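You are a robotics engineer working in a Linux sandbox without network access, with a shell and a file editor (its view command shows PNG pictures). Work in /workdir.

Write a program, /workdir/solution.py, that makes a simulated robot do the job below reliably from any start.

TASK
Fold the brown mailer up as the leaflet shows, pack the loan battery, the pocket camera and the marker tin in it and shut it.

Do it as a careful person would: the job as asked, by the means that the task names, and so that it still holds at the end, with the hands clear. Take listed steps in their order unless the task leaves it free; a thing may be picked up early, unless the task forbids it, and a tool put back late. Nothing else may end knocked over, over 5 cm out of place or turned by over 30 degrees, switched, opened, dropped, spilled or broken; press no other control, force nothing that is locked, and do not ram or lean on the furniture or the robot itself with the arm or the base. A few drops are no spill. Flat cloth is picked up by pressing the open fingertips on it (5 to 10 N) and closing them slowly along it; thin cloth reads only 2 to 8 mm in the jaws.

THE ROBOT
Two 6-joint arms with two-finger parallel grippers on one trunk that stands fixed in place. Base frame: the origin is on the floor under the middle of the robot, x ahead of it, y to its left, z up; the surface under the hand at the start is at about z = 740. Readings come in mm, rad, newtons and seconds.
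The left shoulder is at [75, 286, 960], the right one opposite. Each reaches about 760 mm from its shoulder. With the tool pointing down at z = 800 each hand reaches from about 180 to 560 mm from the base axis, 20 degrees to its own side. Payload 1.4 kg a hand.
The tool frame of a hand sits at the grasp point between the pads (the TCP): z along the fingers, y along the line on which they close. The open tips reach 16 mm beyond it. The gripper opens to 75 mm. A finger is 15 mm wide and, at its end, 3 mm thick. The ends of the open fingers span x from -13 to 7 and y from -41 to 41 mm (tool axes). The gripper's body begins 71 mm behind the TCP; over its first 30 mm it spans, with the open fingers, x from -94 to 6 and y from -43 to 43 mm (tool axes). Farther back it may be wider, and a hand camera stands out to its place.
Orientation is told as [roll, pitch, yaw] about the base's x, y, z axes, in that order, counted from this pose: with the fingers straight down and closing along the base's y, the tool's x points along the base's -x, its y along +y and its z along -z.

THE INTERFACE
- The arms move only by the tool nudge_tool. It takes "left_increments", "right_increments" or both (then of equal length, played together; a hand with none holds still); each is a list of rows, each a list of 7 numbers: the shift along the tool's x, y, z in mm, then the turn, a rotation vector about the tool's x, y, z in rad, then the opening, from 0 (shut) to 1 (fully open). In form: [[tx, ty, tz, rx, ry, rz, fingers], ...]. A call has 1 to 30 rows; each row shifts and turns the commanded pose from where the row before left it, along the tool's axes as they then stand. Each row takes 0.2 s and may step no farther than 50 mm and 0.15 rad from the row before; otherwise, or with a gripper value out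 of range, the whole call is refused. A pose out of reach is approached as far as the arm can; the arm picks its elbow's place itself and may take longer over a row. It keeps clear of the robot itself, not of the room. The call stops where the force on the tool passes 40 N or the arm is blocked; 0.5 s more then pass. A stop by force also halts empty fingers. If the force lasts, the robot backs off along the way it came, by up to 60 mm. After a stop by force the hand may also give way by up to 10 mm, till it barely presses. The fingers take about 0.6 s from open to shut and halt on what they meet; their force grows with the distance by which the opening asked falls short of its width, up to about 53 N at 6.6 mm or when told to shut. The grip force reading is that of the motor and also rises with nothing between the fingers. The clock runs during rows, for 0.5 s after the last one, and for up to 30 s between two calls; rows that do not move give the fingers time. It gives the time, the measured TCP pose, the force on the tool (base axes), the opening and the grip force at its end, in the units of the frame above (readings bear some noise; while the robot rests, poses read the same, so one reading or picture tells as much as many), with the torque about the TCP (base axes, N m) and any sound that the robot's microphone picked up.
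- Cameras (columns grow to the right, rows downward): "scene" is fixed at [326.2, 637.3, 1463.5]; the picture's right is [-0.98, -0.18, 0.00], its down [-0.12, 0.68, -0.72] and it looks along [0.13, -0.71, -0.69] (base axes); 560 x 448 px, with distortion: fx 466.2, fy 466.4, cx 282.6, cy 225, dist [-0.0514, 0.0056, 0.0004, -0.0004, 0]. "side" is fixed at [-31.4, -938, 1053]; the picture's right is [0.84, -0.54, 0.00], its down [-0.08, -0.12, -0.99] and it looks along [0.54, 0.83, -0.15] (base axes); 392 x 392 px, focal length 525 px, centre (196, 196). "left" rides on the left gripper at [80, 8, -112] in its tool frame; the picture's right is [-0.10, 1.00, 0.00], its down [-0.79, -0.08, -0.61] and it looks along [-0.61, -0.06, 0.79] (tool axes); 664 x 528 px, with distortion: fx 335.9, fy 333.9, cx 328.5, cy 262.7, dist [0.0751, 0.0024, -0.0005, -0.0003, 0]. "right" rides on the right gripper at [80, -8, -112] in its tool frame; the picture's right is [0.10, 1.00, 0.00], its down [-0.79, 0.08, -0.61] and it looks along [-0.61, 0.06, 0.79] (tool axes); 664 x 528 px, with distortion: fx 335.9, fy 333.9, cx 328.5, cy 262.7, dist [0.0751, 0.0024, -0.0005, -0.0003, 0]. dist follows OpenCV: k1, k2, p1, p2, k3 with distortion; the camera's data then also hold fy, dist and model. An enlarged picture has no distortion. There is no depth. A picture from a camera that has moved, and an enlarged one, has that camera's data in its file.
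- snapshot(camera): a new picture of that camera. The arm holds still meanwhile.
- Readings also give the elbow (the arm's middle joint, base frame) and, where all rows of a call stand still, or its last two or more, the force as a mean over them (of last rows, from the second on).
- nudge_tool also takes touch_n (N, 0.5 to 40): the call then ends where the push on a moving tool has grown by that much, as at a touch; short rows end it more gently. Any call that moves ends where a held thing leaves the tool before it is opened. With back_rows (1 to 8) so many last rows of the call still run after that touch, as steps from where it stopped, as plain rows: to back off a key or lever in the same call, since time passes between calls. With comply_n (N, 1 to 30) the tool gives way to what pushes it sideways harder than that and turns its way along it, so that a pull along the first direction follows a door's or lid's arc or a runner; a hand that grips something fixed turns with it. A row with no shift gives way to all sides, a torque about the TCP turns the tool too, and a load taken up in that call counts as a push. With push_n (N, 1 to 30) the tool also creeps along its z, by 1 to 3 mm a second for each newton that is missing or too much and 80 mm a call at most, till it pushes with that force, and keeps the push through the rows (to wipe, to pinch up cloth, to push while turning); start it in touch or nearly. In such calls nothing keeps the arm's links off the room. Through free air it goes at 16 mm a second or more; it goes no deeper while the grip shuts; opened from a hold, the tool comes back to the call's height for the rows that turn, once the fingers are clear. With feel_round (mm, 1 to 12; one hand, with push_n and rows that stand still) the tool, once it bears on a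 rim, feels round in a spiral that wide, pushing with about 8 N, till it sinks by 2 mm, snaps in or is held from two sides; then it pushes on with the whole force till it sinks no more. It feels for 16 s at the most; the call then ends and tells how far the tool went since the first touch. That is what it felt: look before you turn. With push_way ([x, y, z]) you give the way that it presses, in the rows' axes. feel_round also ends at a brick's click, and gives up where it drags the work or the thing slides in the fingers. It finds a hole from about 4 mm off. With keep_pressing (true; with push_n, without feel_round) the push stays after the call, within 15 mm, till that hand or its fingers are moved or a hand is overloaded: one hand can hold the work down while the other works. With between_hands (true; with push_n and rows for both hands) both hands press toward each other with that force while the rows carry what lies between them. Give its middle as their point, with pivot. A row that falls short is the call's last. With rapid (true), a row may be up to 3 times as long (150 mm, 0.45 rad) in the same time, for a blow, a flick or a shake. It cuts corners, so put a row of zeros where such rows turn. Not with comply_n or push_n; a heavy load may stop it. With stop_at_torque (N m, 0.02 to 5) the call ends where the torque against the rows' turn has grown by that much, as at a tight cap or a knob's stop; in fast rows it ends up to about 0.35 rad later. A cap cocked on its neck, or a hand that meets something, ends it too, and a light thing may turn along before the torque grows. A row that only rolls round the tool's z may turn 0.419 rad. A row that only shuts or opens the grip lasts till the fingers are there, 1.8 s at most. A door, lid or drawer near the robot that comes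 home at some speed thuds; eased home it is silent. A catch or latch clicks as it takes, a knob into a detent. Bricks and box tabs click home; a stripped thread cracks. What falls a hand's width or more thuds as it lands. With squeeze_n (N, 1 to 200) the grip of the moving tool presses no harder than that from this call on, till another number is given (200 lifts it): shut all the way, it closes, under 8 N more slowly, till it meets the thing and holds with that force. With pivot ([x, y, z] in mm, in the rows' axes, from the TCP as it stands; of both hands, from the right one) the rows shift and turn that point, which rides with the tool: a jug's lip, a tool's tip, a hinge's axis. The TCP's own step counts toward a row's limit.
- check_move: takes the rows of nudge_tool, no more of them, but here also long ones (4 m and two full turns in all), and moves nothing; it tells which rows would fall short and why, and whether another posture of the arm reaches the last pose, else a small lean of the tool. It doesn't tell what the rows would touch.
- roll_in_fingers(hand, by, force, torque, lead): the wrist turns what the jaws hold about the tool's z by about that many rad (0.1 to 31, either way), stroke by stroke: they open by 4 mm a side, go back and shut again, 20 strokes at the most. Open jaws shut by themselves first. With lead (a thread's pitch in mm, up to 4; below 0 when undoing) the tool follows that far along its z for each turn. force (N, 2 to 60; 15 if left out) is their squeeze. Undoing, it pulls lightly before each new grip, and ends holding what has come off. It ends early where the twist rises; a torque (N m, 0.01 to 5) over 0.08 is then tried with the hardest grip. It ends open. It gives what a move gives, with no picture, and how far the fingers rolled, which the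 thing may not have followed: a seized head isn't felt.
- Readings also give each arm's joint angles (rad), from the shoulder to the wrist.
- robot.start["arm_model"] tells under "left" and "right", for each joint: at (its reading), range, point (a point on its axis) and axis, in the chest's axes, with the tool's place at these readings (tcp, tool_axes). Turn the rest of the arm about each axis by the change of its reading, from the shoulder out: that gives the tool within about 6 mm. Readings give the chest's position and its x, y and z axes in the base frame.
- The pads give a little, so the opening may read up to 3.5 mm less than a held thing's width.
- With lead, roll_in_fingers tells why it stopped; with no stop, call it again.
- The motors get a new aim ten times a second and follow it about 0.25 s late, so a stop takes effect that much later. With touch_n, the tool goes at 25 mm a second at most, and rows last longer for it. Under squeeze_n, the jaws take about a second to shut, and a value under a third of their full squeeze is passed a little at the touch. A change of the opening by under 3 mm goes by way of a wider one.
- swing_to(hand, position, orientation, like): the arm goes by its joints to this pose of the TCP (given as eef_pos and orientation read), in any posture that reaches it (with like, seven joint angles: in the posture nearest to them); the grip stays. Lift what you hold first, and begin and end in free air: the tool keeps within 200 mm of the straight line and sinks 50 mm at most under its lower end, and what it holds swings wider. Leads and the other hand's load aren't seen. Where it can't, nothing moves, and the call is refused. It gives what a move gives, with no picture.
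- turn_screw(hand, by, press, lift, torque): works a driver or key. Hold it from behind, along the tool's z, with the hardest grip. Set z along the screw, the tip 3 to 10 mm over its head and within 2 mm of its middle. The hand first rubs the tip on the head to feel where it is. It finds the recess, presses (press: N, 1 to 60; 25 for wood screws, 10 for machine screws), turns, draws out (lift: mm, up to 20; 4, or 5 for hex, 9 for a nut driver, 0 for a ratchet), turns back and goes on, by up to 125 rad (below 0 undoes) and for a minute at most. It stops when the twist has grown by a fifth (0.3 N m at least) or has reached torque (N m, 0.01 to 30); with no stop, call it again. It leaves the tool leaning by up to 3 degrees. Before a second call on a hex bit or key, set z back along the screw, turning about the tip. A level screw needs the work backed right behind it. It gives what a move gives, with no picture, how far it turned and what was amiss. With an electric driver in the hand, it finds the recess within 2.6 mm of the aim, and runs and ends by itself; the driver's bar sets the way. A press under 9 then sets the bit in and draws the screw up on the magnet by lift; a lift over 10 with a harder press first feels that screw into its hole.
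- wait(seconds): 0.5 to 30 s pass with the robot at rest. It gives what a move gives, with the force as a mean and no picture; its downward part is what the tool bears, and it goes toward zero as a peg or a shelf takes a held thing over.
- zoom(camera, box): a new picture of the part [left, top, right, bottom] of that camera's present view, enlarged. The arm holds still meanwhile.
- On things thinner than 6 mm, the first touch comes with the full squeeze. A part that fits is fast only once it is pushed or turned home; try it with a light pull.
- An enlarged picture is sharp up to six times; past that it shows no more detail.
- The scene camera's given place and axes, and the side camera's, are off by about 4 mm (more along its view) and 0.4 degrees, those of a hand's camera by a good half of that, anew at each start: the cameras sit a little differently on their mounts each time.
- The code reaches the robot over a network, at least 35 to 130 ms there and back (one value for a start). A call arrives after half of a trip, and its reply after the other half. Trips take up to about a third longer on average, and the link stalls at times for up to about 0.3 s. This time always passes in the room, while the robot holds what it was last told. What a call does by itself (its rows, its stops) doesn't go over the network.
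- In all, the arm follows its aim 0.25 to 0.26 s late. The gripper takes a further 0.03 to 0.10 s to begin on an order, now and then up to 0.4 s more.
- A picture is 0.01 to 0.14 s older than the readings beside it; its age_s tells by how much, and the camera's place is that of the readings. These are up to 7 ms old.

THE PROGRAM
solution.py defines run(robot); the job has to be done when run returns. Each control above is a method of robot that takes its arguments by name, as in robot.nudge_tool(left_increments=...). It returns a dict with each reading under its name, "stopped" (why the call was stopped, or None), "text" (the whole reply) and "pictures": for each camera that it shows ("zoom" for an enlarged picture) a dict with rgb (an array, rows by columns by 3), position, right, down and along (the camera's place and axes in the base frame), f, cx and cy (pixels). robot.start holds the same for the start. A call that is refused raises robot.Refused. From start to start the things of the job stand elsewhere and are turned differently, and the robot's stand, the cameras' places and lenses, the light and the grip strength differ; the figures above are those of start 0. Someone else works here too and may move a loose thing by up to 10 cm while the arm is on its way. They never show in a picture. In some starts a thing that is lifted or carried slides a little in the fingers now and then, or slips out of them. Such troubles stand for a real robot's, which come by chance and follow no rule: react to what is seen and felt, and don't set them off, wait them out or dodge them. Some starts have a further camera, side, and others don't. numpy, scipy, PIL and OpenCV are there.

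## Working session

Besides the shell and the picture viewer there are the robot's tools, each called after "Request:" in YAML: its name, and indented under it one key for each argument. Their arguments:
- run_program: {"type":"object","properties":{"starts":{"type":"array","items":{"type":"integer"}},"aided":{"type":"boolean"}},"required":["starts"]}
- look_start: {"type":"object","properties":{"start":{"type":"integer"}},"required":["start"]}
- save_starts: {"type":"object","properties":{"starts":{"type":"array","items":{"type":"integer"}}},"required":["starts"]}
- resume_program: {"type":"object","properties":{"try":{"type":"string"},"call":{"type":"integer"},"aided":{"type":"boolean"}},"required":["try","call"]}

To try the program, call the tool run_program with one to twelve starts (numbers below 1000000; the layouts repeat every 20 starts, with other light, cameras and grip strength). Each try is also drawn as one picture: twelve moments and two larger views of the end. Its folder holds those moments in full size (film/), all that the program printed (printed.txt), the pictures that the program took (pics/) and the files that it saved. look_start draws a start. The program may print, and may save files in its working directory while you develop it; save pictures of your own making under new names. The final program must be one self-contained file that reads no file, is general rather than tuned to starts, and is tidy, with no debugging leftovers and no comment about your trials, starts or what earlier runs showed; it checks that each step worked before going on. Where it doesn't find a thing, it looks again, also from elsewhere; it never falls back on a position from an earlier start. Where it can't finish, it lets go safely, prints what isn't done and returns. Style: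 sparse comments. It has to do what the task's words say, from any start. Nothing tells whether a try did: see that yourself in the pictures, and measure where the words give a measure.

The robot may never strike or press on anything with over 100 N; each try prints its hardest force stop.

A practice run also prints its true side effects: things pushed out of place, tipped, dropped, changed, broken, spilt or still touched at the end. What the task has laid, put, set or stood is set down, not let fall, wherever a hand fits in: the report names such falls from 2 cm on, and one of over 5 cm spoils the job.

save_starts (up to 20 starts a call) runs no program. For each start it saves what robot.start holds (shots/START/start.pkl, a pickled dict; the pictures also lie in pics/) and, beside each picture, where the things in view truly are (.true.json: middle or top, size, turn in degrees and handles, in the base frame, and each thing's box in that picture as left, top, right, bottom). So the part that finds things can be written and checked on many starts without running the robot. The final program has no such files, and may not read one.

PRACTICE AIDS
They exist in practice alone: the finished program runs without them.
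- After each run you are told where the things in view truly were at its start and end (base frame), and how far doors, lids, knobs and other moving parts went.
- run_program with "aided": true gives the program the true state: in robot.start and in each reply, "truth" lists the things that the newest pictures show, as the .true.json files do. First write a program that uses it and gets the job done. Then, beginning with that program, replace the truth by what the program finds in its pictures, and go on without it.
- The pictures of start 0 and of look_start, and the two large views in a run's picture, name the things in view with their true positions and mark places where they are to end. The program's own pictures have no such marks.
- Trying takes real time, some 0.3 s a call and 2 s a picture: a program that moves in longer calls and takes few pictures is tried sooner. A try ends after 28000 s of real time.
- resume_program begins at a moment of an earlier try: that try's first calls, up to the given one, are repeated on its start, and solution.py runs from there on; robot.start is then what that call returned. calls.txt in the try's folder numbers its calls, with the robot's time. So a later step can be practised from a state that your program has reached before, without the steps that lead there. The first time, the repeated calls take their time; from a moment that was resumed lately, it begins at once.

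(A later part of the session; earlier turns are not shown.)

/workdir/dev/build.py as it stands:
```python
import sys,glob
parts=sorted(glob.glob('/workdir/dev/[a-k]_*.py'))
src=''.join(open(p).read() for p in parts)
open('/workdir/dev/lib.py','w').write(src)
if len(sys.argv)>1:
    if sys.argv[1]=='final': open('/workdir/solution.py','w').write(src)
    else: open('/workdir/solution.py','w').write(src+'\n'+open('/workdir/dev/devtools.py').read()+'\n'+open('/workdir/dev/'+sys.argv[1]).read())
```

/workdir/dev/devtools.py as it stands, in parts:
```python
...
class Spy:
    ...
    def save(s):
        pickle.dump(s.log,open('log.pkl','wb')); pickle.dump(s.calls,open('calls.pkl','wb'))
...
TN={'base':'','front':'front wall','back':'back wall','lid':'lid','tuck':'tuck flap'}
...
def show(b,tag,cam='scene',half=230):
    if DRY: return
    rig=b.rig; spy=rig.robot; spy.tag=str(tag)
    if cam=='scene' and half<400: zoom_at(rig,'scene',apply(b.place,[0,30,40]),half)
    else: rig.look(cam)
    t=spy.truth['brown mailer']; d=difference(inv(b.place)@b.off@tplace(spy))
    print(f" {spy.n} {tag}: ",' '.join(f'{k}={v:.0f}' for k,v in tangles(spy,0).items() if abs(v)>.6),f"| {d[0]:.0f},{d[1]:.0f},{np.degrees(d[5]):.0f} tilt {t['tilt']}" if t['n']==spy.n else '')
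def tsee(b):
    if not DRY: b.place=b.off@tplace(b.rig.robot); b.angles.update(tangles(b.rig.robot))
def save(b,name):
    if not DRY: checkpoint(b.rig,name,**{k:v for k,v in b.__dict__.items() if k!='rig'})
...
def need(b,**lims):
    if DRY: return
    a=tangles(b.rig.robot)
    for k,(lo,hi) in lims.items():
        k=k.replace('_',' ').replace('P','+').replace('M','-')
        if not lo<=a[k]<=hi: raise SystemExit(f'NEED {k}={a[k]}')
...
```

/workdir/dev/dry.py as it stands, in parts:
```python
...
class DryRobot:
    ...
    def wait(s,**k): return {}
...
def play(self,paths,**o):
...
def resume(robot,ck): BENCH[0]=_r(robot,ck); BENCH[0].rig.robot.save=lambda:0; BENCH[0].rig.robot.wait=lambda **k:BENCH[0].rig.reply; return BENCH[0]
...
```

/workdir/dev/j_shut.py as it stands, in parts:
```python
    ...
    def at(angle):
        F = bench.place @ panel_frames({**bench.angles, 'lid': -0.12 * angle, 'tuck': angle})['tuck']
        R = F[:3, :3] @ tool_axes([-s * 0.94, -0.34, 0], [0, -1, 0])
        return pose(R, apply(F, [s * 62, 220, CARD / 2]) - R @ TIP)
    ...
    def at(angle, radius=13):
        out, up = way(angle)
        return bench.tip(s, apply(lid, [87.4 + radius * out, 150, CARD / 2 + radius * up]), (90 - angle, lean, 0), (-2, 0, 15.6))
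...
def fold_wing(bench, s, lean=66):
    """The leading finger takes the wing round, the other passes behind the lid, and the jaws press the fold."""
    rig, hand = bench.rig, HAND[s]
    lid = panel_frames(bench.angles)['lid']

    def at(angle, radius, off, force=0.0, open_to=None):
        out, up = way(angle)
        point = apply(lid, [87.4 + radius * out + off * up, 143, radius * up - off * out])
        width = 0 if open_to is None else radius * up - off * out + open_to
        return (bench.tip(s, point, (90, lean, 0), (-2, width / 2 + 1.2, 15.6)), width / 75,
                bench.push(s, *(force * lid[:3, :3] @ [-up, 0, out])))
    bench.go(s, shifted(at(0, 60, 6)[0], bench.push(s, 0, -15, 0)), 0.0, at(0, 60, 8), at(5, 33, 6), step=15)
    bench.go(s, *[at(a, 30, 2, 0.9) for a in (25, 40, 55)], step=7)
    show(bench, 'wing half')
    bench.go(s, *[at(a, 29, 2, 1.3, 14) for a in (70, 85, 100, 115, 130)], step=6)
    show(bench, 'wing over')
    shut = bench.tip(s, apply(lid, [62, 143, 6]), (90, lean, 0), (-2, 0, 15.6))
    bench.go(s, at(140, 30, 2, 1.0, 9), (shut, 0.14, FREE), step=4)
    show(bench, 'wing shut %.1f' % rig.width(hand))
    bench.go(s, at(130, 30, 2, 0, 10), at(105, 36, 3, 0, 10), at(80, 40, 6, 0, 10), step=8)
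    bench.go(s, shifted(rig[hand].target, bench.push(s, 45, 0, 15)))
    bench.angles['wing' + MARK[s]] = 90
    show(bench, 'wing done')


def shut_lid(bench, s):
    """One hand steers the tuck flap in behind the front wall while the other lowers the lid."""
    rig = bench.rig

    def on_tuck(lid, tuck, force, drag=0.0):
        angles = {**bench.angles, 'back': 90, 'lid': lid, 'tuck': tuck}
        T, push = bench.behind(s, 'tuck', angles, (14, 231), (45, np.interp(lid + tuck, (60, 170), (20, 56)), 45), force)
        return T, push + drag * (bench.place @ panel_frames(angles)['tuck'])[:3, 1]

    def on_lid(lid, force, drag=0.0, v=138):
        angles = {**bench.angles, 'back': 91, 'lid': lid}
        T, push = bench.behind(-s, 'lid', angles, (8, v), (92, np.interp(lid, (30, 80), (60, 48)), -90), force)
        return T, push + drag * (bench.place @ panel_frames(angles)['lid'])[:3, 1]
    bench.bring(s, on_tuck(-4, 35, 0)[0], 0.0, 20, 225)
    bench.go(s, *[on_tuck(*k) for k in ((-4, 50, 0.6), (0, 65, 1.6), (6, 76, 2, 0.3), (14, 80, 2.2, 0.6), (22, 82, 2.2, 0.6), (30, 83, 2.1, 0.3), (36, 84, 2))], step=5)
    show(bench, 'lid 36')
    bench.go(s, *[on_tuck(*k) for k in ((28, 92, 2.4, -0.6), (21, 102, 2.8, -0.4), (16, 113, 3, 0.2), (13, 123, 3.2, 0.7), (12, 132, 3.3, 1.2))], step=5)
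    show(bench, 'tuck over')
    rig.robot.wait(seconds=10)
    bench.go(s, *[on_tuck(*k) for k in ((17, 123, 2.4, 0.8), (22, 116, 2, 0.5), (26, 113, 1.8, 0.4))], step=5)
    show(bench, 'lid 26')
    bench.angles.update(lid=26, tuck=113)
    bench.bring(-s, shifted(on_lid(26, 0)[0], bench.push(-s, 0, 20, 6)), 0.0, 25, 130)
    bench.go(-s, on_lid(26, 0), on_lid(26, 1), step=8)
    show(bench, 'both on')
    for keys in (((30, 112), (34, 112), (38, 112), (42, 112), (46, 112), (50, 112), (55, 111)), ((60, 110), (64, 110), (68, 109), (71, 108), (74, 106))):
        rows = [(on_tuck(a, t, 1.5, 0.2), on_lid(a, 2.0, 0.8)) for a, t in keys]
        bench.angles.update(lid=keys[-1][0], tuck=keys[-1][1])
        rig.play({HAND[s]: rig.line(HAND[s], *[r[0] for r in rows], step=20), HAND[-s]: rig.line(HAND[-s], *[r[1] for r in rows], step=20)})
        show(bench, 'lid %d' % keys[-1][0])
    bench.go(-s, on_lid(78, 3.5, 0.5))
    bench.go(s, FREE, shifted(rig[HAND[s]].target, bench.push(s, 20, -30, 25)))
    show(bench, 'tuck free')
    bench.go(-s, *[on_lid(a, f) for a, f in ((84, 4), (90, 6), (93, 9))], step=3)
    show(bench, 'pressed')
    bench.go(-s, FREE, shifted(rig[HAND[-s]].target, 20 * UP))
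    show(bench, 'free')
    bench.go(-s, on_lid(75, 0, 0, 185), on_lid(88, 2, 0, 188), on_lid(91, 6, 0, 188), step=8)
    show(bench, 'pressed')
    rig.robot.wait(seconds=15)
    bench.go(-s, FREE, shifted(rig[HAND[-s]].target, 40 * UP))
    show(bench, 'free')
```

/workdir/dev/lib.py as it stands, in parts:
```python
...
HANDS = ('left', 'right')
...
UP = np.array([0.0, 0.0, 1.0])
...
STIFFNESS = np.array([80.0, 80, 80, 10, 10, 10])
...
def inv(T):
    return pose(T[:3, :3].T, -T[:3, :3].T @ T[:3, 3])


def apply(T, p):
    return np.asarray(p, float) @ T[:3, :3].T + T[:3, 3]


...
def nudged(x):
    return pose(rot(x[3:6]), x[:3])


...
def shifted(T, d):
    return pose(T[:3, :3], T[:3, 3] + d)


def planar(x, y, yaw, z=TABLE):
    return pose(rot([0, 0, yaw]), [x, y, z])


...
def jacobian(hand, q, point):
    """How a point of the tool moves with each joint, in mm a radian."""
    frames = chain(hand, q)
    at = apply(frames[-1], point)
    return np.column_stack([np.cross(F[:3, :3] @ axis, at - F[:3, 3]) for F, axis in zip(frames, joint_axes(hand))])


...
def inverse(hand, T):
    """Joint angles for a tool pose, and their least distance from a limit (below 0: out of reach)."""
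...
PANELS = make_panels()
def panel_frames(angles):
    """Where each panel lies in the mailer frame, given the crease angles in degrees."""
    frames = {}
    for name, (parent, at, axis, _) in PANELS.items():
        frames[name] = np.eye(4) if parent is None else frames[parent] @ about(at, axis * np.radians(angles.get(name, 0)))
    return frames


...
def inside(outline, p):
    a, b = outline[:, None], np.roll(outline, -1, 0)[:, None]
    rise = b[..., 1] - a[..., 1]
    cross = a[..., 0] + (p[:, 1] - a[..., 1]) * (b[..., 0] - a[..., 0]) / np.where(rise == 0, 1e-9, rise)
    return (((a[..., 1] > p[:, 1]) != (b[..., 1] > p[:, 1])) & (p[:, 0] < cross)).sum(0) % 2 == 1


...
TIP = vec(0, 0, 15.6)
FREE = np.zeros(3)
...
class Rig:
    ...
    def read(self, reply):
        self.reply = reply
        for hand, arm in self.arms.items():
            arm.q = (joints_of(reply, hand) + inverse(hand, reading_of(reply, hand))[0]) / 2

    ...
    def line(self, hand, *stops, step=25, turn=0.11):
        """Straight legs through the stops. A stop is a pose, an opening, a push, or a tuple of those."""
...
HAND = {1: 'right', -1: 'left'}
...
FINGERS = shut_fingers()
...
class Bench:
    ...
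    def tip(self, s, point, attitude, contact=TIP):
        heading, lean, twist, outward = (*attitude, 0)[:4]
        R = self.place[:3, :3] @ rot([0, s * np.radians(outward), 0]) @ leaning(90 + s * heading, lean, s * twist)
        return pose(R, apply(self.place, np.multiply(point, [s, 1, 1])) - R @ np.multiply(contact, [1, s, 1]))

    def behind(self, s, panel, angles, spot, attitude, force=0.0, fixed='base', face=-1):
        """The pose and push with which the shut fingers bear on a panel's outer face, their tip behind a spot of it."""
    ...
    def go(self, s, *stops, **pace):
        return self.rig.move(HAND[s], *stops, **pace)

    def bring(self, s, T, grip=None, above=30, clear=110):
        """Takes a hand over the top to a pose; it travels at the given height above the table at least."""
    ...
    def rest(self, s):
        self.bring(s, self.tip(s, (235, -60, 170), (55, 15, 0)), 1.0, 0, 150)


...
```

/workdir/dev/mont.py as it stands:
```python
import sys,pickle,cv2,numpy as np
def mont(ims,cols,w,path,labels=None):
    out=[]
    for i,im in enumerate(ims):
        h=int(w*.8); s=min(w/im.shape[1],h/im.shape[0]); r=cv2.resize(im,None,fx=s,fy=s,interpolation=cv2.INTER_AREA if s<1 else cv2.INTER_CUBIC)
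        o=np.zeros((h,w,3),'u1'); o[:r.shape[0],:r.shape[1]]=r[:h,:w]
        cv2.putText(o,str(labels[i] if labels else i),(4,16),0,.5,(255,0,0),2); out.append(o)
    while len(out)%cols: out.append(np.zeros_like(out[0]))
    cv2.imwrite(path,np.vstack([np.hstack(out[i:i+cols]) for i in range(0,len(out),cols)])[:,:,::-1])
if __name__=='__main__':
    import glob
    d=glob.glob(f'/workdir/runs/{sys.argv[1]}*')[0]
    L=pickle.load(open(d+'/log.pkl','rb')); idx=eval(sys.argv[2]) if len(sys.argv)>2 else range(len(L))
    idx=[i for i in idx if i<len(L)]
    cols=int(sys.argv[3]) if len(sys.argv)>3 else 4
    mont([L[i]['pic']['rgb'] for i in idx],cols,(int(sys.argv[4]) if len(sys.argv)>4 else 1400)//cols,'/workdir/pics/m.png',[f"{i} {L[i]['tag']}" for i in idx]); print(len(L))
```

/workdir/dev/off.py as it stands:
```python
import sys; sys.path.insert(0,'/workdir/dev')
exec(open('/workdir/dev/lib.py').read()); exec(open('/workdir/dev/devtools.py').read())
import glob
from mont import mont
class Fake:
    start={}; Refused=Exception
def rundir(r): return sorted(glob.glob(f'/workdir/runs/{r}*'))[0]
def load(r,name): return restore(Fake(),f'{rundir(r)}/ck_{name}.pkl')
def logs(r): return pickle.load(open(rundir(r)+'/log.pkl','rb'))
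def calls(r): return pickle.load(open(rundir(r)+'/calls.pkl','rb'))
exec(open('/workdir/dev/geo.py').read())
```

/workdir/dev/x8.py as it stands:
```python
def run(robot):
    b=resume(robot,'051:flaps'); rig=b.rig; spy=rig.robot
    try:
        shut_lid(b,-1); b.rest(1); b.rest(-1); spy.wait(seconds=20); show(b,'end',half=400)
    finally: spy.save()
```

```bash
cd /workdir/dev; cat > /tmp/t.py <<'E'
exec(open('/workdir/dev/off.py').read())
np.set_printoptions(precision=1,suppress=True,linewidth=200)
for run,ck in (('050',('050','flaps')),('051',('051','flaps')),('052',('051','flaps'))):
    rig,m=load(*ck); cmd={h:rig[h].command.copy() for h in HANDS}; n0=rig.robot.n; L={l['n']:l for l in logs(run)}; tr={}
    for n,k,a,r in calls(run):
        for t in r.get('truth') or []: tr[t['name']]=t
        if n<=n0: continue
        if k=='nudge_tool':
            for h in HANDS:
                for row in a.get(h+'_increments',[]): cmd[h]=cmd[h]@nudged(np.array(row[:6]))
            rig.read(r); last=r
        if n in L and n<n0+17:
            ang={k:tr['brown mailer '+v]['now'] for k,v in TN.items() if v and 'brown mailer '+v in tr}
            t=tr['brown mailer']; B=m['off']@planar(*t['centre'][:2],np.radians(t['yaw'])); F=B@panel_frames(ang)['tuck']
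            h='left'; q=rig[h].q; tau=(inverse(h,cmd[h])[0]-q-rig[h].trim)*STIFFNESS; J=jacobian(h,q,TIP)/1000
            W=1/(rig[h].slack*STIFFNESS); f=np.linalg.lstsq(J.T*W[:,None],tau*W,rcond=None)[0]
            P=apply(inv(F)@rig[h].pose,FINGERS); ok=inside(PANELS['tuck'][3],P); i=np.where(ok,P[:,2],-99).argmax()
            print(run,L[n]['tag'],'back %.0f lid %.0f tuck %.0f'%(ang['back'],ang['lid'],ang['tuck']),'tip',apply(inv(F)@rig[h].pose,TIP)-[0,202.2,0],'deepest',P[i]-[0,202.2,0],'F(tuck frame)',F[:3,:3].T@f,'read',-F[:3,:3].T@np.array(last['left_contact_force']))
E
python3 /tmp/t.py
```

```text
050 336 lid 22 back 92 lid 26 tuck 74 tip [-19.7  20.2  -2.9] deepest [-25.   22.5  -0. ] F(tuck frame) [ 0.7 -0.1  2.8] read [-0.2  1.4  2.6]
050 338 lid 40 back 92 lid 45 tuck 76 tip [-21.2  18.4  -3.2] deepest [-26.8  17.   -0.3] F(tuck frame) [ 0.8 -0.1  2.7] read [0.4 0.6 3.4]
050 342 both on back 92 lid 45 tuck 75 tip [-20.6  18.4  -3.2] deepest [-26.2  16.8  -0.4] F(tuck frame) [ 1.  -0.2  3.3] read [ 0.4 -0.1  1.2]
050 344 lid 56 back 92 lid 63 tuck 69 tip [-19.6  18.4  -5.1] deepest [-25.1  17.8  -1.7] F(tuck frame) [-0.2 -0.4 -0.8] read [1.2 1.4 2.6]
050 346 lid 74 back 92 lid 78 tuck 64 tip [-18.4  16.8  -5.3] deepest [-23.8  16.8  -1.8] F(tuck frame) [-0.6  0.1 -1.2] read [0.3 0.9 1.4]
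051 320 tuck over back 84 lid 8 tuck 126 tip [-21.6  40.7  -2.8] deepest [-27.1  39.6   0.3] F(tuck frame) [0.7 1.2 3.7] read [0.3 0.8 2.7]
051 323 lid 34 back 84 lid 1 tuck 75 tip [-24.7  73.2  77.2] deepest [-30.2  69.9  77.9] F(tuck frame) [ 1.4 -3.2  1.1] read [0.2 0.3 0.3]
051 328 both on back 84 lid 13 tuck 75 tip [-7.5 89.7 59.5] deepest [-11.8  85.1  60.7] F(tuck frame) [ 2.  -2.3  1.8] read [ 0.6  0.2 -0.6]
051 330 lid 55 back 84 lid 30 tuck 72 tip [-6.3 84.7 55.6] deepest [-10.4  80.4  58. ] F(tuck frame) [ 1.3 -0.8  0.8] read [-0.6  0.6  0.7]
052 319 lid 36 back 92 lid 27 tuck 94 tip [-14.9  30.2  -3.4] deepest [-20.5  28.6  -0.6] F(tuck frame) [0.6 1.3 2. ] read [0.5 2.5 1.5]
052 321 tuck over back 92 lid 10 tuck 136 tip [-17.   28.4  -2.4] deepest [-22.5  28.4   1. ] F(tuck frame) [2.3 2.9 7.2] read [-0.7  0.6  2.9]
052 324 lid 26 back 91 lid 15 tuck 117 tip [-15.8  41.8  -4.3] deepest [-21.3  40.9  -1. ] F(tuck frame) [0.4 0.2 1.5] read [0.3 1.7 1. ]
052 328 both on back 91 lid 15 tuck 116 tip [-14.9  42.3  -3.7] deepest [-20.4  41.4  -0.4] F(tuck frame) [0.4 0.  1.6] read [0.8 0.3 0.9]
052 330 lid 55 back 92 lid 12 tuck 81 tip [-9.5 39.5 63.9] deepest [-13.3  41.9  68.6] F(tuck frame) [ 0.6 -2.   1.6] read [0.1 0.6 1.1]
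```

```bash
cd /workdir/dev; python3 - <<'E'
s=open('j_shut.py').read()
s=s.replace('''    shut = bench.tip(s, apply(lid, [62, 143, 6]), (90, lean, 0), (-2, 0, 15.6))
    bench.go(s, at(140, 30, 2, 1.0, 9), (shut, 0.14, FREE), step=4)
''','''    shut = bench.tip(s, apply(lid, [62, 143, 4]), (90, lean, 0), (-2, 0, 15.6))
    rig.play({hand: rig.line(hand, at(140, 30, 2, 1.0, 9), (shut, 0.1, FREE), step=4) + [(shut, 0.0, FREE)] * 5}, squeeze_n=12)
''')
s=s.replace("    bench.go(s, shifted(at(0, 60, 6)[0], bench.push(s, 0, -15, 0)), 0.0, at(0, 60, 8), at(5, 33, 6), step=15)","    bench.bring(s, shifted(at(0, 65, 6)[0], bench.push(s, 0, -15, 0)), 0.0, 0, 90)\n    bench.go(s, at(0, 60, 8), at(5, 33, 6), step=15)")
s=s[:s.index('def shut_lid')]+'''def shut_lid(bench, s):
    """One hand steers the tuck flap in behind the front wall while the other lowers the lid."""
    rig = bench.rig

    def on_tuck(lid, tuck, force, drag=0.0):
        angles = {**bench.angles, 'back': 90, 'lid': lid, 'tuck': tuck}
        T, push = bench.behind(s, 'tuck', angles, (12, 229), (45, np.interp(lid + tuck, (60, 170), (20, 56)), 45), force)
        return T, push + drag * (bench.place @ panel_frames(angles)['tuck'])[:3, 1]

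    def on_lid(lid, force, drag=0.0, v=186):
        angles = {**bench.angles, 'back': 91, 'lid': lid}
        T, push = bench.behind(-s, 'lid', angles, (10, v), (92, np.interp(lid, (20, 80), (62, 48)), -90), force)
        return T, push + drag * (bench.place @ panel_frames(angles)['lid'])[:3, 1]
    bench.bring(s, on_tuck(-4, 35, 0)[0], 0.0, 20, 225)
    bench.go(s, *[on_tuck(*k) for k in ((-4, 50, 0.6), (0, 65, 1.6), (6, 76, 2), (14, 82, 2.2), (22, 86, 2.3), (18, 98, 2.6), (13, 110, 2.9), (10, 121, 3.1, 0.4), (8, 130, 3.2, 0.7))], step=5)
    show(bench, 'tuck over')
    bench.angles.update(lid=8, tuck=130)
    bench.bring(-s, shifted(on_lid(8, 0)[0], bench.push(-s, 0, 22, 3)), 0.0, 25, 180)
    bench.go(-s, on_lid(8, 0), on_lid(8, 1), step=8)
    show(bench, 'both on')
    for keys in (((11, 125), (14, 120), (18, 116), (22, 114), (26, 113), (30, 112)), ((34, 112), (38, 112), (42, 112), (46, 112), (50, 112), (55, 111)), ((60, 110), (64, 110), (68, 109), (71, 108), (74, 106))):
        rows = [(on_tuck(a, t, np.interp(t, (110, 130), (1.8, 3))), on_lid(a, 1.4, 0.3)) for a, t in keys]
        bench.angles.update(lid=keys[-1][0], tuck=keys[-1][1])
        rig.play({HAND[s]: rig.line(HAND[s], *[r[0] for r in rows], step=20), HAND[-s]: rig.line(HAND[-s], *[r[1] for r in rows], step=20)})
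        show(bench, 'lid %d' % keys[-1][0])
    bench.go(s, FREE, shifted(rig[HAND[s]].target, bench.push(s, 20, -30, 25)))
    show(bench, 'tuck free')
    bench.go(-s, *[on_lid(a, f) for a, f in ((80, 2), (86, 3), (90, 6))], step=3)
    show(bench, 'pressed')
    bench.go(-s, FREE, shifted(rig[HAND[-s]].target, 20 * UP))
    show(bench, 'free')
    bench.go(-s, on_lid(88, 2), on_lid(91, 8), step=8)
    rig.robot.wait(seconds=15)
    show(bench, 'pressed')
    bench.go(-s, FREE, shifted(rig[HAND[-s]].target, 40 * UP))
    show(bench, 'free')
'''
open('j_shut.py','w').write(s)
open('x8.py','w').write('''def run(robot):
    b=resume(robot,'051:flaps'); rig=b.rig; spy=rig.robot
    try:
        b.angles.update(back=86,lid=0)
        fold_wing(b,-1); b.rest(-1); tsee(b); fold_wing(b,1); b.rest(1); show(b,'flaps'); tsee(b); save(b,'flaps'); need(b,wingM=(88,105),wingP=(88,105))
        shut_lid(b,-1); b.rest(1); b.rest(-1); spy.wait(seconds=20); show(b,'end',half=400)
    finally: spy.save()
''')
E
python3 build.py x8.py; python3 dry.py x8.py 8 2>&1 | cut -c1-150
```

```text
4 fold_wing 8 l:tuck=0(finger@4) l:wing-=-1(finger@2)
5 fold_wing 7 l:lid=-0(finger@0) l:tuck=2(finger@0) l:wing-=-1(finger@0)
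11 fold_wing 12 r:wing+=-1(finger@11)
12 fold_wing 8 r:tuck=0(finger@4) r:wing+=-1(finger@4)
13 fold_wing 7 r:lid=-0(finger@0) r:tuck=2(finger@0) r:wing+=-1(finger@0)
21 shut_lid 4 r:wing+=-0(finger@3) r:tuck=-1(finger@3)
22 shut_lid 6 r:wing+=2(finger@5) r:tuck=-1(finger@5)
26 shut_lid 11 r:wing+=2(finger@8) r:lid=-1(finger@10) r:tuck=-0(finger@10)
27 shut_lid 3 r:lid=-1(finger@0) r:tuck=-0(finger@0) r:wing+=2(finger@0)
28 shut_lid 5 r:lid=-1(finger@2) r:tuck=-0(finger@2) r:wing+=2(finger@2)
29 shut_lid 4 r:lid=-1(finger@0) r:tuck=-0(finger@0) r:wing+=2(finger@0)
32 calls 71.2 s
```

```bash
cd /workdir/dev; sed -i 's/(10, v), (92, np.interp(lid, (20, 80), (62, 48)), -90)/(10, v), (np.interp(lid, (10, 50), (103, 88)), np.interp(lid, (20, 80), (58, 45)), -90)/' j_shut.py; python3 build.py x8.py; python3 dry.py x8.py 12 2>&1 | cut -c1-150 | tail -12
```

```text
4 fold_wing 8 l:lid=9(finger@0) l:tuck=0(finger@4) l:wing-=-1(finger@2)
5 fold_wing 7 l:lid=-0(finger@0) l:tuck=2(finger@0) l:wing-=-1(finger@0)
11 fold_wing 12 r:lid=12(finger@11) r:wing+=-1(finger@11)
12 fold_wing 8 r:lid=9(finger@0) r:tuck=0(finger@4) r:wing+=-1(finger@4)
13 fold_wing 7 r:lid=-0(finger@0) r:tuck=2(finger@0) r:wing+=-1(finger@0)
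21 shut_lid 4 r:wing+=7(finger@3)
22 shut_lid 6 r:wing+=6(finger@5)
26 shut_lid 11 r:tuck=-1(finger@4) r:lid=-1(finger@10) r:wing+=5(finger@10)
27 shut_lid 3 r:lid=-1(finger@0) r:tuck=-1(finger@0) r:wing+=5(finger@0)
28 shut_lid 5 r:wing+=4(finger@4) r:lid=-1(finger@4)
29 shut_lid 4 r:lid=-1(finger@0) r:wing+=4(finger@0)
32 calls 70.8 s
```

Request:
resume_program:
  try: "051_start7"
  call: 314
  aided: true

```text
start 7: the program ran to its end; ended at 736 s after 58 calls; force stops 0; side effects: none; picture: runs/053_start7/film.png
truly, at the start (base frame, mm): brown mailer middle [395.0, -2.0, 741.0], turned -111.0 degrees; loan battery middle [515.0, 233.0, 753.0], turned 94.0 degrees; brown mailer inside top [398.0, -3.0, 742.0], turned -111.0 degrees; pocket camera middle [550.0, -244.0, 754.0], turned 24.0 degrees; marker tin middle [474.0, -214.0, 752.0], turned -76.0 degrees; marker block middle [359.0, -495.0, 752.0], turned 82.0 degrees; brown mailer front wall middle [323.0, 26.0, 741.0], turned to 0.0 degrees (shut 90.0, open 0.0); brown mailer left front ear middle [366.0, 133.0, 741.0], turned to -0.0 degrees (shut 90.0, open 0.0); marker block middle [359.0, -595.0, 752.0], turned 6.0 degrees; brown mailer right front ear middle [283.0, -82.0, 741.0], turned to -0.0 degrees (shut 90.0, open 0.0); marker block middle [414.0, -395.0, 752.0], turned 96.0 degrees; brown mailer left outer wall middle [439.0, 112.0, 741.0], turned to -0.0 degrees (shut 90.0, open 0.0); brown mailer left wall top middle [449.0, 138.0, 741.0], turned to -0.0 degrees (shut 90.0, open 0.0); brown mailer left inner wall middle [459.0, 164.0, 741.0], turned to 0.0 degrees (shut 90.0, open 0.0); marker block middle [359.0, -695.0, 752.0], turned -6.0 degrees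; brown mailer right outer wall middle [350.0, -115.0, 741.0], turned to -0.0 degrees (shut 90.0, open 0.0)
truly, at the end (base frame, mm): brown mailer middle [383.0, 40.0, 741.0], turned -91.0 degrees; loan battery middle [386.0, 84.0, 755.0], turned -176.0 degrees; brown mailer inside top [387.0, 40.0, 742.0], turned -91.0 degrees; pocket camera middle [270.0, -287.0, 754.0], turned 81.0 degrees; marker tin middle [382.0, 12.0, 754.0], turned -119.0 degrees; brown mailer left wall top middle [384.0, 134.0, 793.0], turned to 89.0 degrees (shut 90.0, open 0.0); brown mailer right wall top middle [382.0, -54.0, 793.0], turned to 87.9 degrees (shut 90.0, open 0.0); brown mailer left front ear middle [352.0, 134.0, 768.0], turned to 89.4 degrees (shut 90.0, open 0.0); brown mailer right front ear middle [351.0, -53.0, 768.0], turned to 89.4 degrees (shut 90.0, open 0.0); brown mailer left outer wall middle [384.0, 136.0, 767.0], turned to 89.5 degrees (shut 90.0, open 0.0); brown mailer right outer wall middle [382.0, -56.0, 767.0], turned to 89.5 degrees (shut 90.0, open 0.0); brown mailer left lid wing middle [383.0, 126.0, 772.0], turned to 93.5 degrees (shut 90.0, open 0.0); brown mailer left inner wall middle [384.0, 131.0, 768.0], turned to 90.2 degrees (shut 90.0, open 0.0); brown mailer right lid wing middle [381.0, -46.0, 772.0], turned to 93.4 degrees (shut 90.0, open 0.0); brown mailer right inner wall middle [382.0, -51.0, 768.0], turned to 91.3 degrees (shut 90.0, open 0.0); brown mailer right back ear middle [411.0, -54.0, 765.0], turned to 89.5 degrees (shut 90.0, open 0.0)
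truly, parts that move: brown mailer front wall turns from 90 (shut) to 0 (open) degrees: 0 at the start, 0 to 84.9 on the way, 83.9 at the end; brown mailer left front ear turns from 90 (shut) to 0 (open) degrees: -0 at the start, -0 to 89.4 on the way, 89.4 at the end; brown mailer right front ear turns from 90 (shut) to 0 (open) degrees: -0 at the start, -0 to 89.4 on the way, 89.4 at the end; brown mailer left outer wall turns from 90 (shut) to 0 (open) degrees: -0 at the start, -0 to 89.5 on the way, 89.5 at the end; brown mailer left wall top turns from 90 (shut) to 0 (open) degrees: -0 at the start, -0 to 89 on the way, 89 at the end; brown mailer left inner wall turns from 90 (shut) to 0 (open) degrees: 0 at the start, 0 to 90.2 on the way, 90.2 at the end; brown mailer right outer wall turns from 90 (shut) to 0 (open) degrees: -0 at the start, -0 to 89.5 on the way, 89.5 at the end; brown mailer right lid wing turns from 90 (shut) to 0 (open) degrees: 79.6 at the start, 79.6 to 172 on the way, 93.4 at the end
0.25] [ 1. -1.  1. -1.  1.  1.]
 331 wing half:  front=85 back=84 lid=1 tuck=46 front ear+=89 back ear+=89 outer+=89 top+=88 inner+=91 wing+=80 wing-=94 | 0,0,0 tilt 0
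 333 wing over:  front=85 back=84 tuck=46 front ear+=89 back ear+=89 outer+=89 top+=88 inner+=91 wing+=116 wing-=94 | -4,6,5 tilt 0
 335 wing shut 2.6:  front=85 back=84 lid=7 tuck=46 front ear+=89 back ear+=89 outer+=89 top+=88 inner+=91 wing+=172 wing-=94 | -17,9,-2 tilt 0
 338 wing done:  back=84 lid=1 tuck=46 front ear+=89 back ear+=89 outer+=89 top+=88 inner+=91 wing+=94 top-=89 wing-=94 | -17,9,-2 tilt 0
 340 flaps:  front ear+=89 outer+=89 top+=88 inner+=91 wing+=94 front ear-=89 back ear-=89 outer-=89 top-=89 inner-=90 wing-=94 | -17,9,-2 tilt 0
CK flaps 340 t 659.7
settle left False [-0.27, 0.09, -0.97, 0.37, -0.03, 0.21] [ 1.   1.   1.  -1.   1.  -0.9]
settle left False [0.33, -0.1, 0.64, -0.33, -0.04, -0.26] [-1.   1.  -1.   1.   0.7  0.6]
 346 tuck over:  front=85 back=92 lid=4 tuck=123 wing+=93 front ear-=89 back ear-=90 outer-=90 top-=89 inner-=90 wing-=94 | 0,0,0 tilt 2
 350 both on:  back=91 lid=5 tuck=136 back ear+=89 top+=88 inner+=91 wing+=93 outer-=90 top-=89 inner-=90 wing-=94 | 0,0,0 tilt 0
 352 lid 30:  front=85 back=92 lid=29 tuck=122 top+=88 inner+=91 wing+=93 front ear-=89 top-=89 inner-=90 wing-=94 | 0,0,0 tilt 0
 354 lid 55:  front=85 back=92 lid=52 tuck=117 top+=88 wing+=93 front ear-=89 outer-=90 top-=89 inner-=90 wing-=94 | 1,0,0 tilt 0
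 356 lid 74:  front=85 lid=72 tuck=113 front ear+=89 top+=88 wing+=93 front ear-=89 outer-=90 top-=89 inner-=90 wing-=94 | 1,1,0 tilt 0
 358 tuck free:  front=84 back=92 lid=71 tuck=98 front ear+=89 outer+=90 top+=88 inner+=91 wing+=93 front ear-=89 wing-=94 | 0,0,0 tilt 0
 360 pressed:  front=84 back=92 lid=91 tuck=88 front ear+=89 back ear+=90 outer+=90 top+=88 inner+=91 wing+=93 front ear-=89 | 0,0,0 tilt 0
 362 free:  front=84 back=92 lid=77 tuck=97 front ear+=89 outer+=90 top+=88 inner+=91 wing+=93 front ear-=89 wing-=94 | 0,0,0 tilt 0
 365 pressed:  front=84 back=92 lid=91 tuck=88 front ear+=89 back ear+=90 outer+=90 top+=88 inner+=91 wing+=93 front ear-=89 | 0,0,0 tilt 0
 367 free:  front=84 lid=91 tuck=88 front ear+=89 outer+=90 top+=88 inner+=91 wing+=93 front ear-=89 top-=89 wing-=94 | 0,0,-1 tilt 0
settle left False [-0.2, -0.66, 0.17, 0.32, 0.01, 0.0] [-1.  1. -1.  1. -1. -1.]
 372 end:  front ear+=89 back ear+=90 outer+=90 top+=88 inner+=91 wing+=93 front ear-=89 outer-=90 top-=89 inner-=90 wing-=94 | 0,0,-1 tilt 0
```

```bash
cd /workdir/dev; python3 mont.py 053 "range(9,21)" 4 1600; grep -n "SOUND\|TEXT" ../runs/053_start7/printed.txt; python3 - <<'E'
exec(open('/workdir/dev/off.py').read())
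tr={}
for n,k,a,r in calls('053'):
    for t in r.get('truth') or []: tr[t['name']]=(n,t.get('now'))
print({k:v for k,v in tr.items() if v[1] is not None})
E
```

```text
20
{'brown mailer left lid wing': (372, 93.5), 'brown mailer left wall top': (372, 89.0), 'brown mailer left back ear': (369, 89.5), 'brown mailer left outer wall': (372, 89.5), 'brown mailer left inner wall': (372, 90.2), 'brown mailer left front ear': (372, 89.4), 'brown mailer lid': (368, 90.9), 'brown mailer back wall': (368, 91.5), 'brown mailer tuck flap': (368, 88.5), 'brown mailer right lid wing': (372, 93.4), 'brown mailer right wall top': (372, 87.9), 'brown mailer front wall': (368, 83.9), 'brown mailer right front ear': (372, 89.4), 'brown mailer right outer wall': (372, 89.5), 'brown mailer right inner wall': (372, 91.3), 'brown mailer right back ear': (372, 89.5)}
```

View /workdir/pics/m.png

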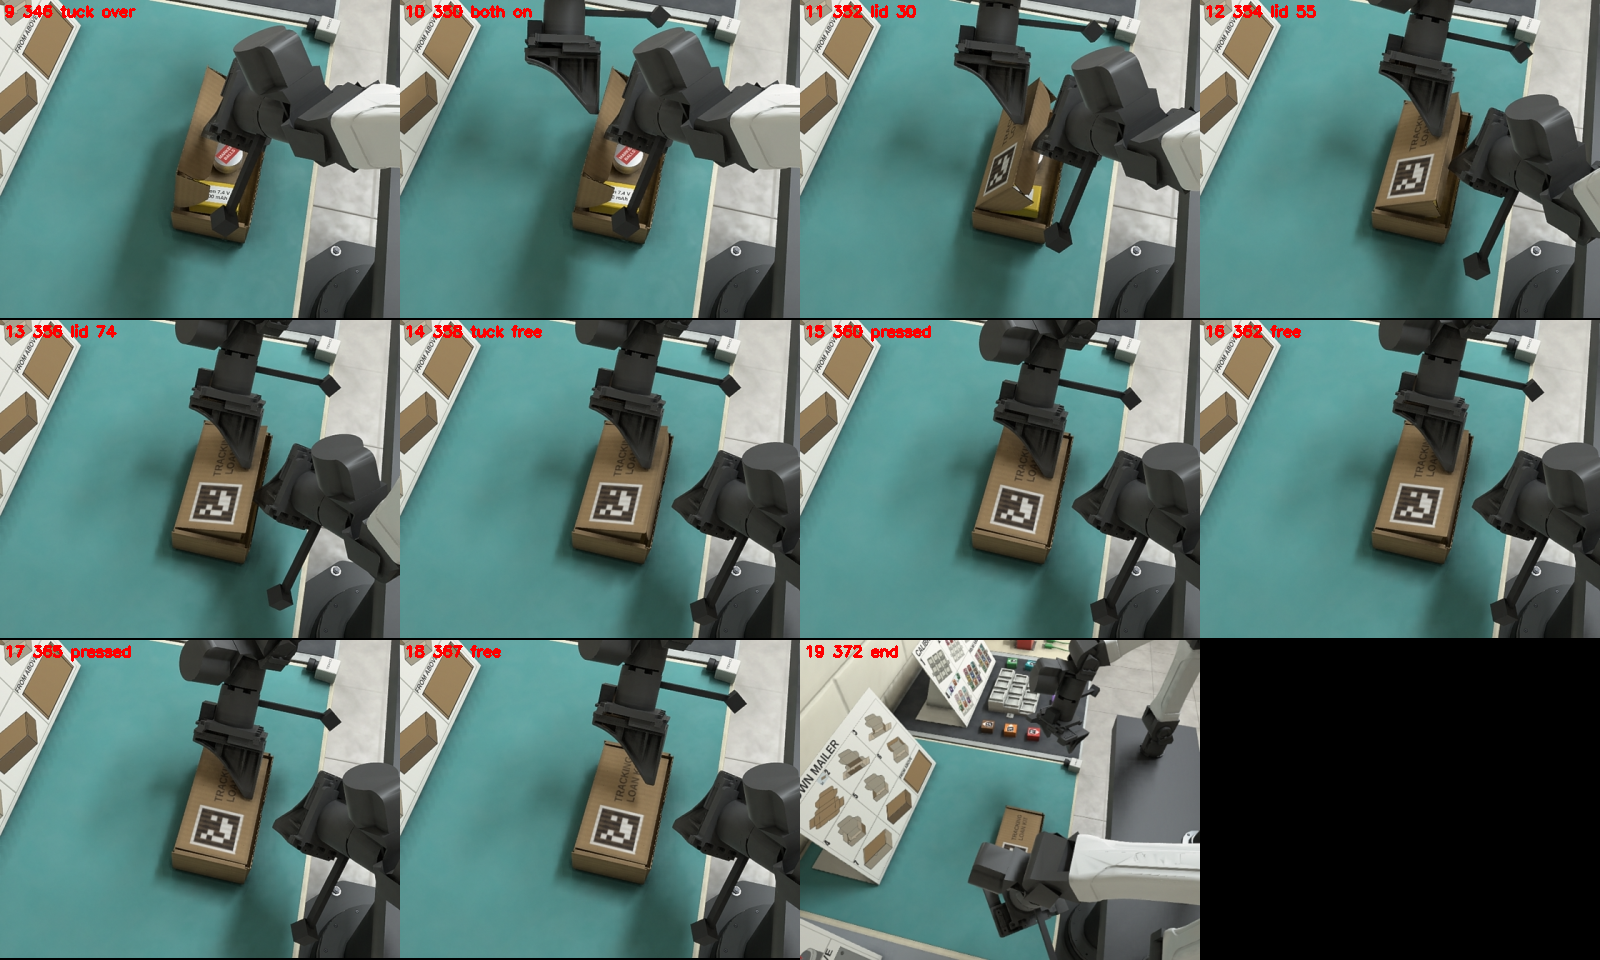

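View /workdir/runs/053_start7/film.png

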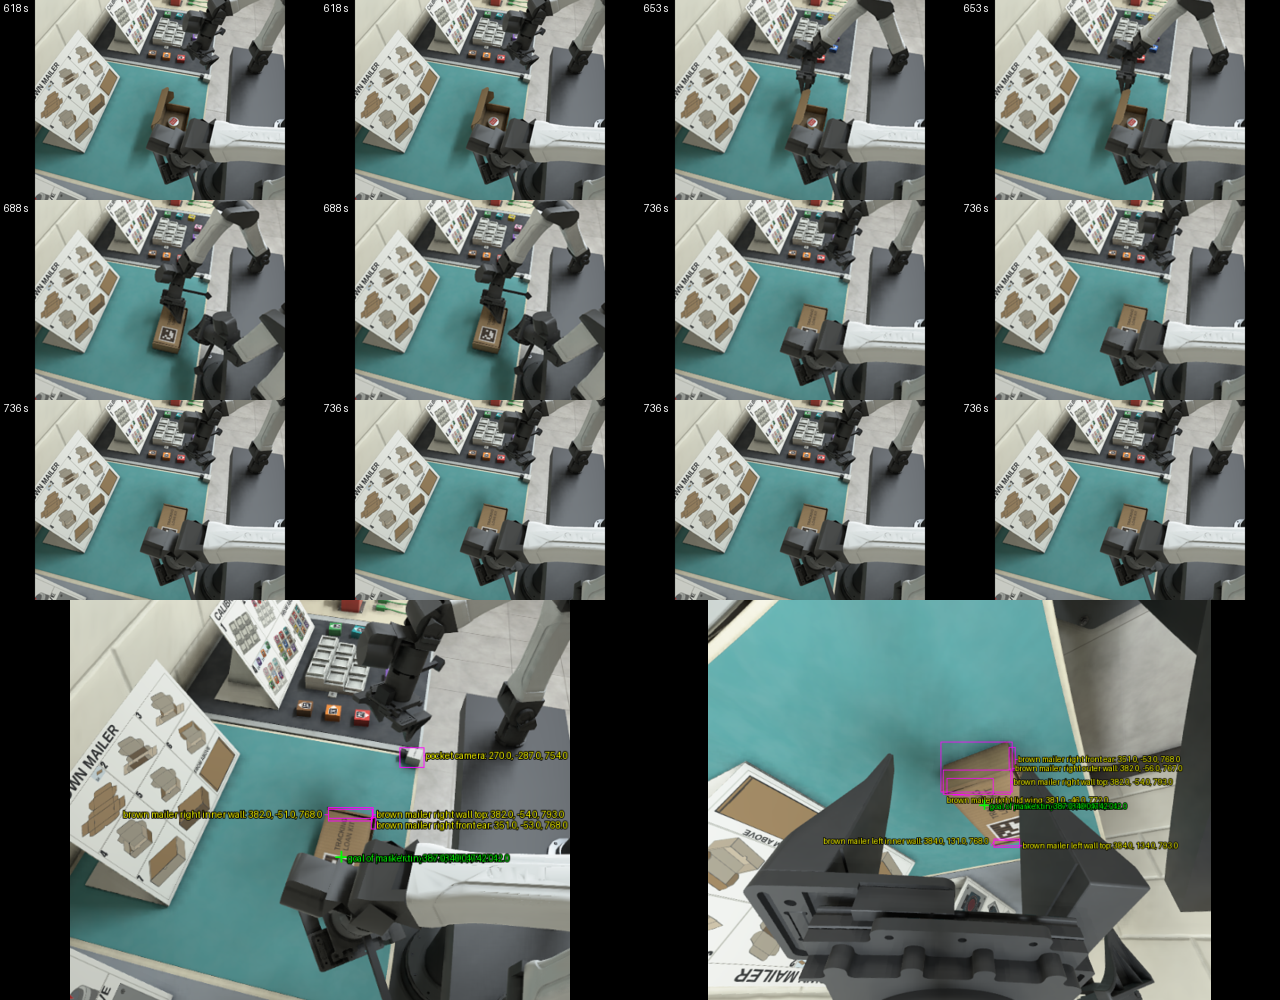

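```bash
cd /workdir/dev; python3 - <<'E'
exec(open('/workdir/dev/off.py').read())
for r in ('028','031','032','042','045','047','053'):
    L=logs(r); print(r,[(i,l['cam'][0],l['tag'].split(' ',1)[1][:12],l['pic']['rgb'].shape[:2]) for i,l in enumerate(L)][:40] if r in('031','047') else len(L))
A=logs('032'); B=logs('047')
mont([A[5]['pic']['rgb'],A[-1]['pic']['rgb'],B[1]['pic']['rgb'],logs('053')[4]['pic']['rgb']],2,800,'/workdir/pics/m.png')
E
```

```text
028 12
031 [(0, 's', 'held front', (445, 560)), (1, 's', 'front 82', (445, 560)), (2, 's', 'front down', (445, 560)), (3, 's', 'front free', (445, 560)), (4, 's', 'held base', (445, 560)), (5, 's', 'held flap', (445, 560)), (6, 's', 'back over', (445, 560)), (7, 's', 'back rel', (445, 560)), (8, 's', 'front edge', (445, 560)), (9, 's', 'front over', (445, 560)), (10, 's', 'front rel', (445, 560)), (11, 's', 'front ear ov', (445, 560)), (12, 's', 'front ear do', (445, 560)), (13, 's', 'back ear ove', (445, 560)), (14, 's', 'back ear don', (445, 560))]
032 13
042 9
045 6
047 [(0, 's', 'over', (445, 560)), (1, 'r', 'astride', (528, 664)), (2, 'r', 'down', (528, 664)), (3, 'r', 'shut 5.6 [95', (528, 664)), (4, 'r', 'down 6.3 [ 9', (528, 664)), (5, 'r', 'open', (528, 664)), (6, 's', 'done', (445, 560))]
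053 20
```

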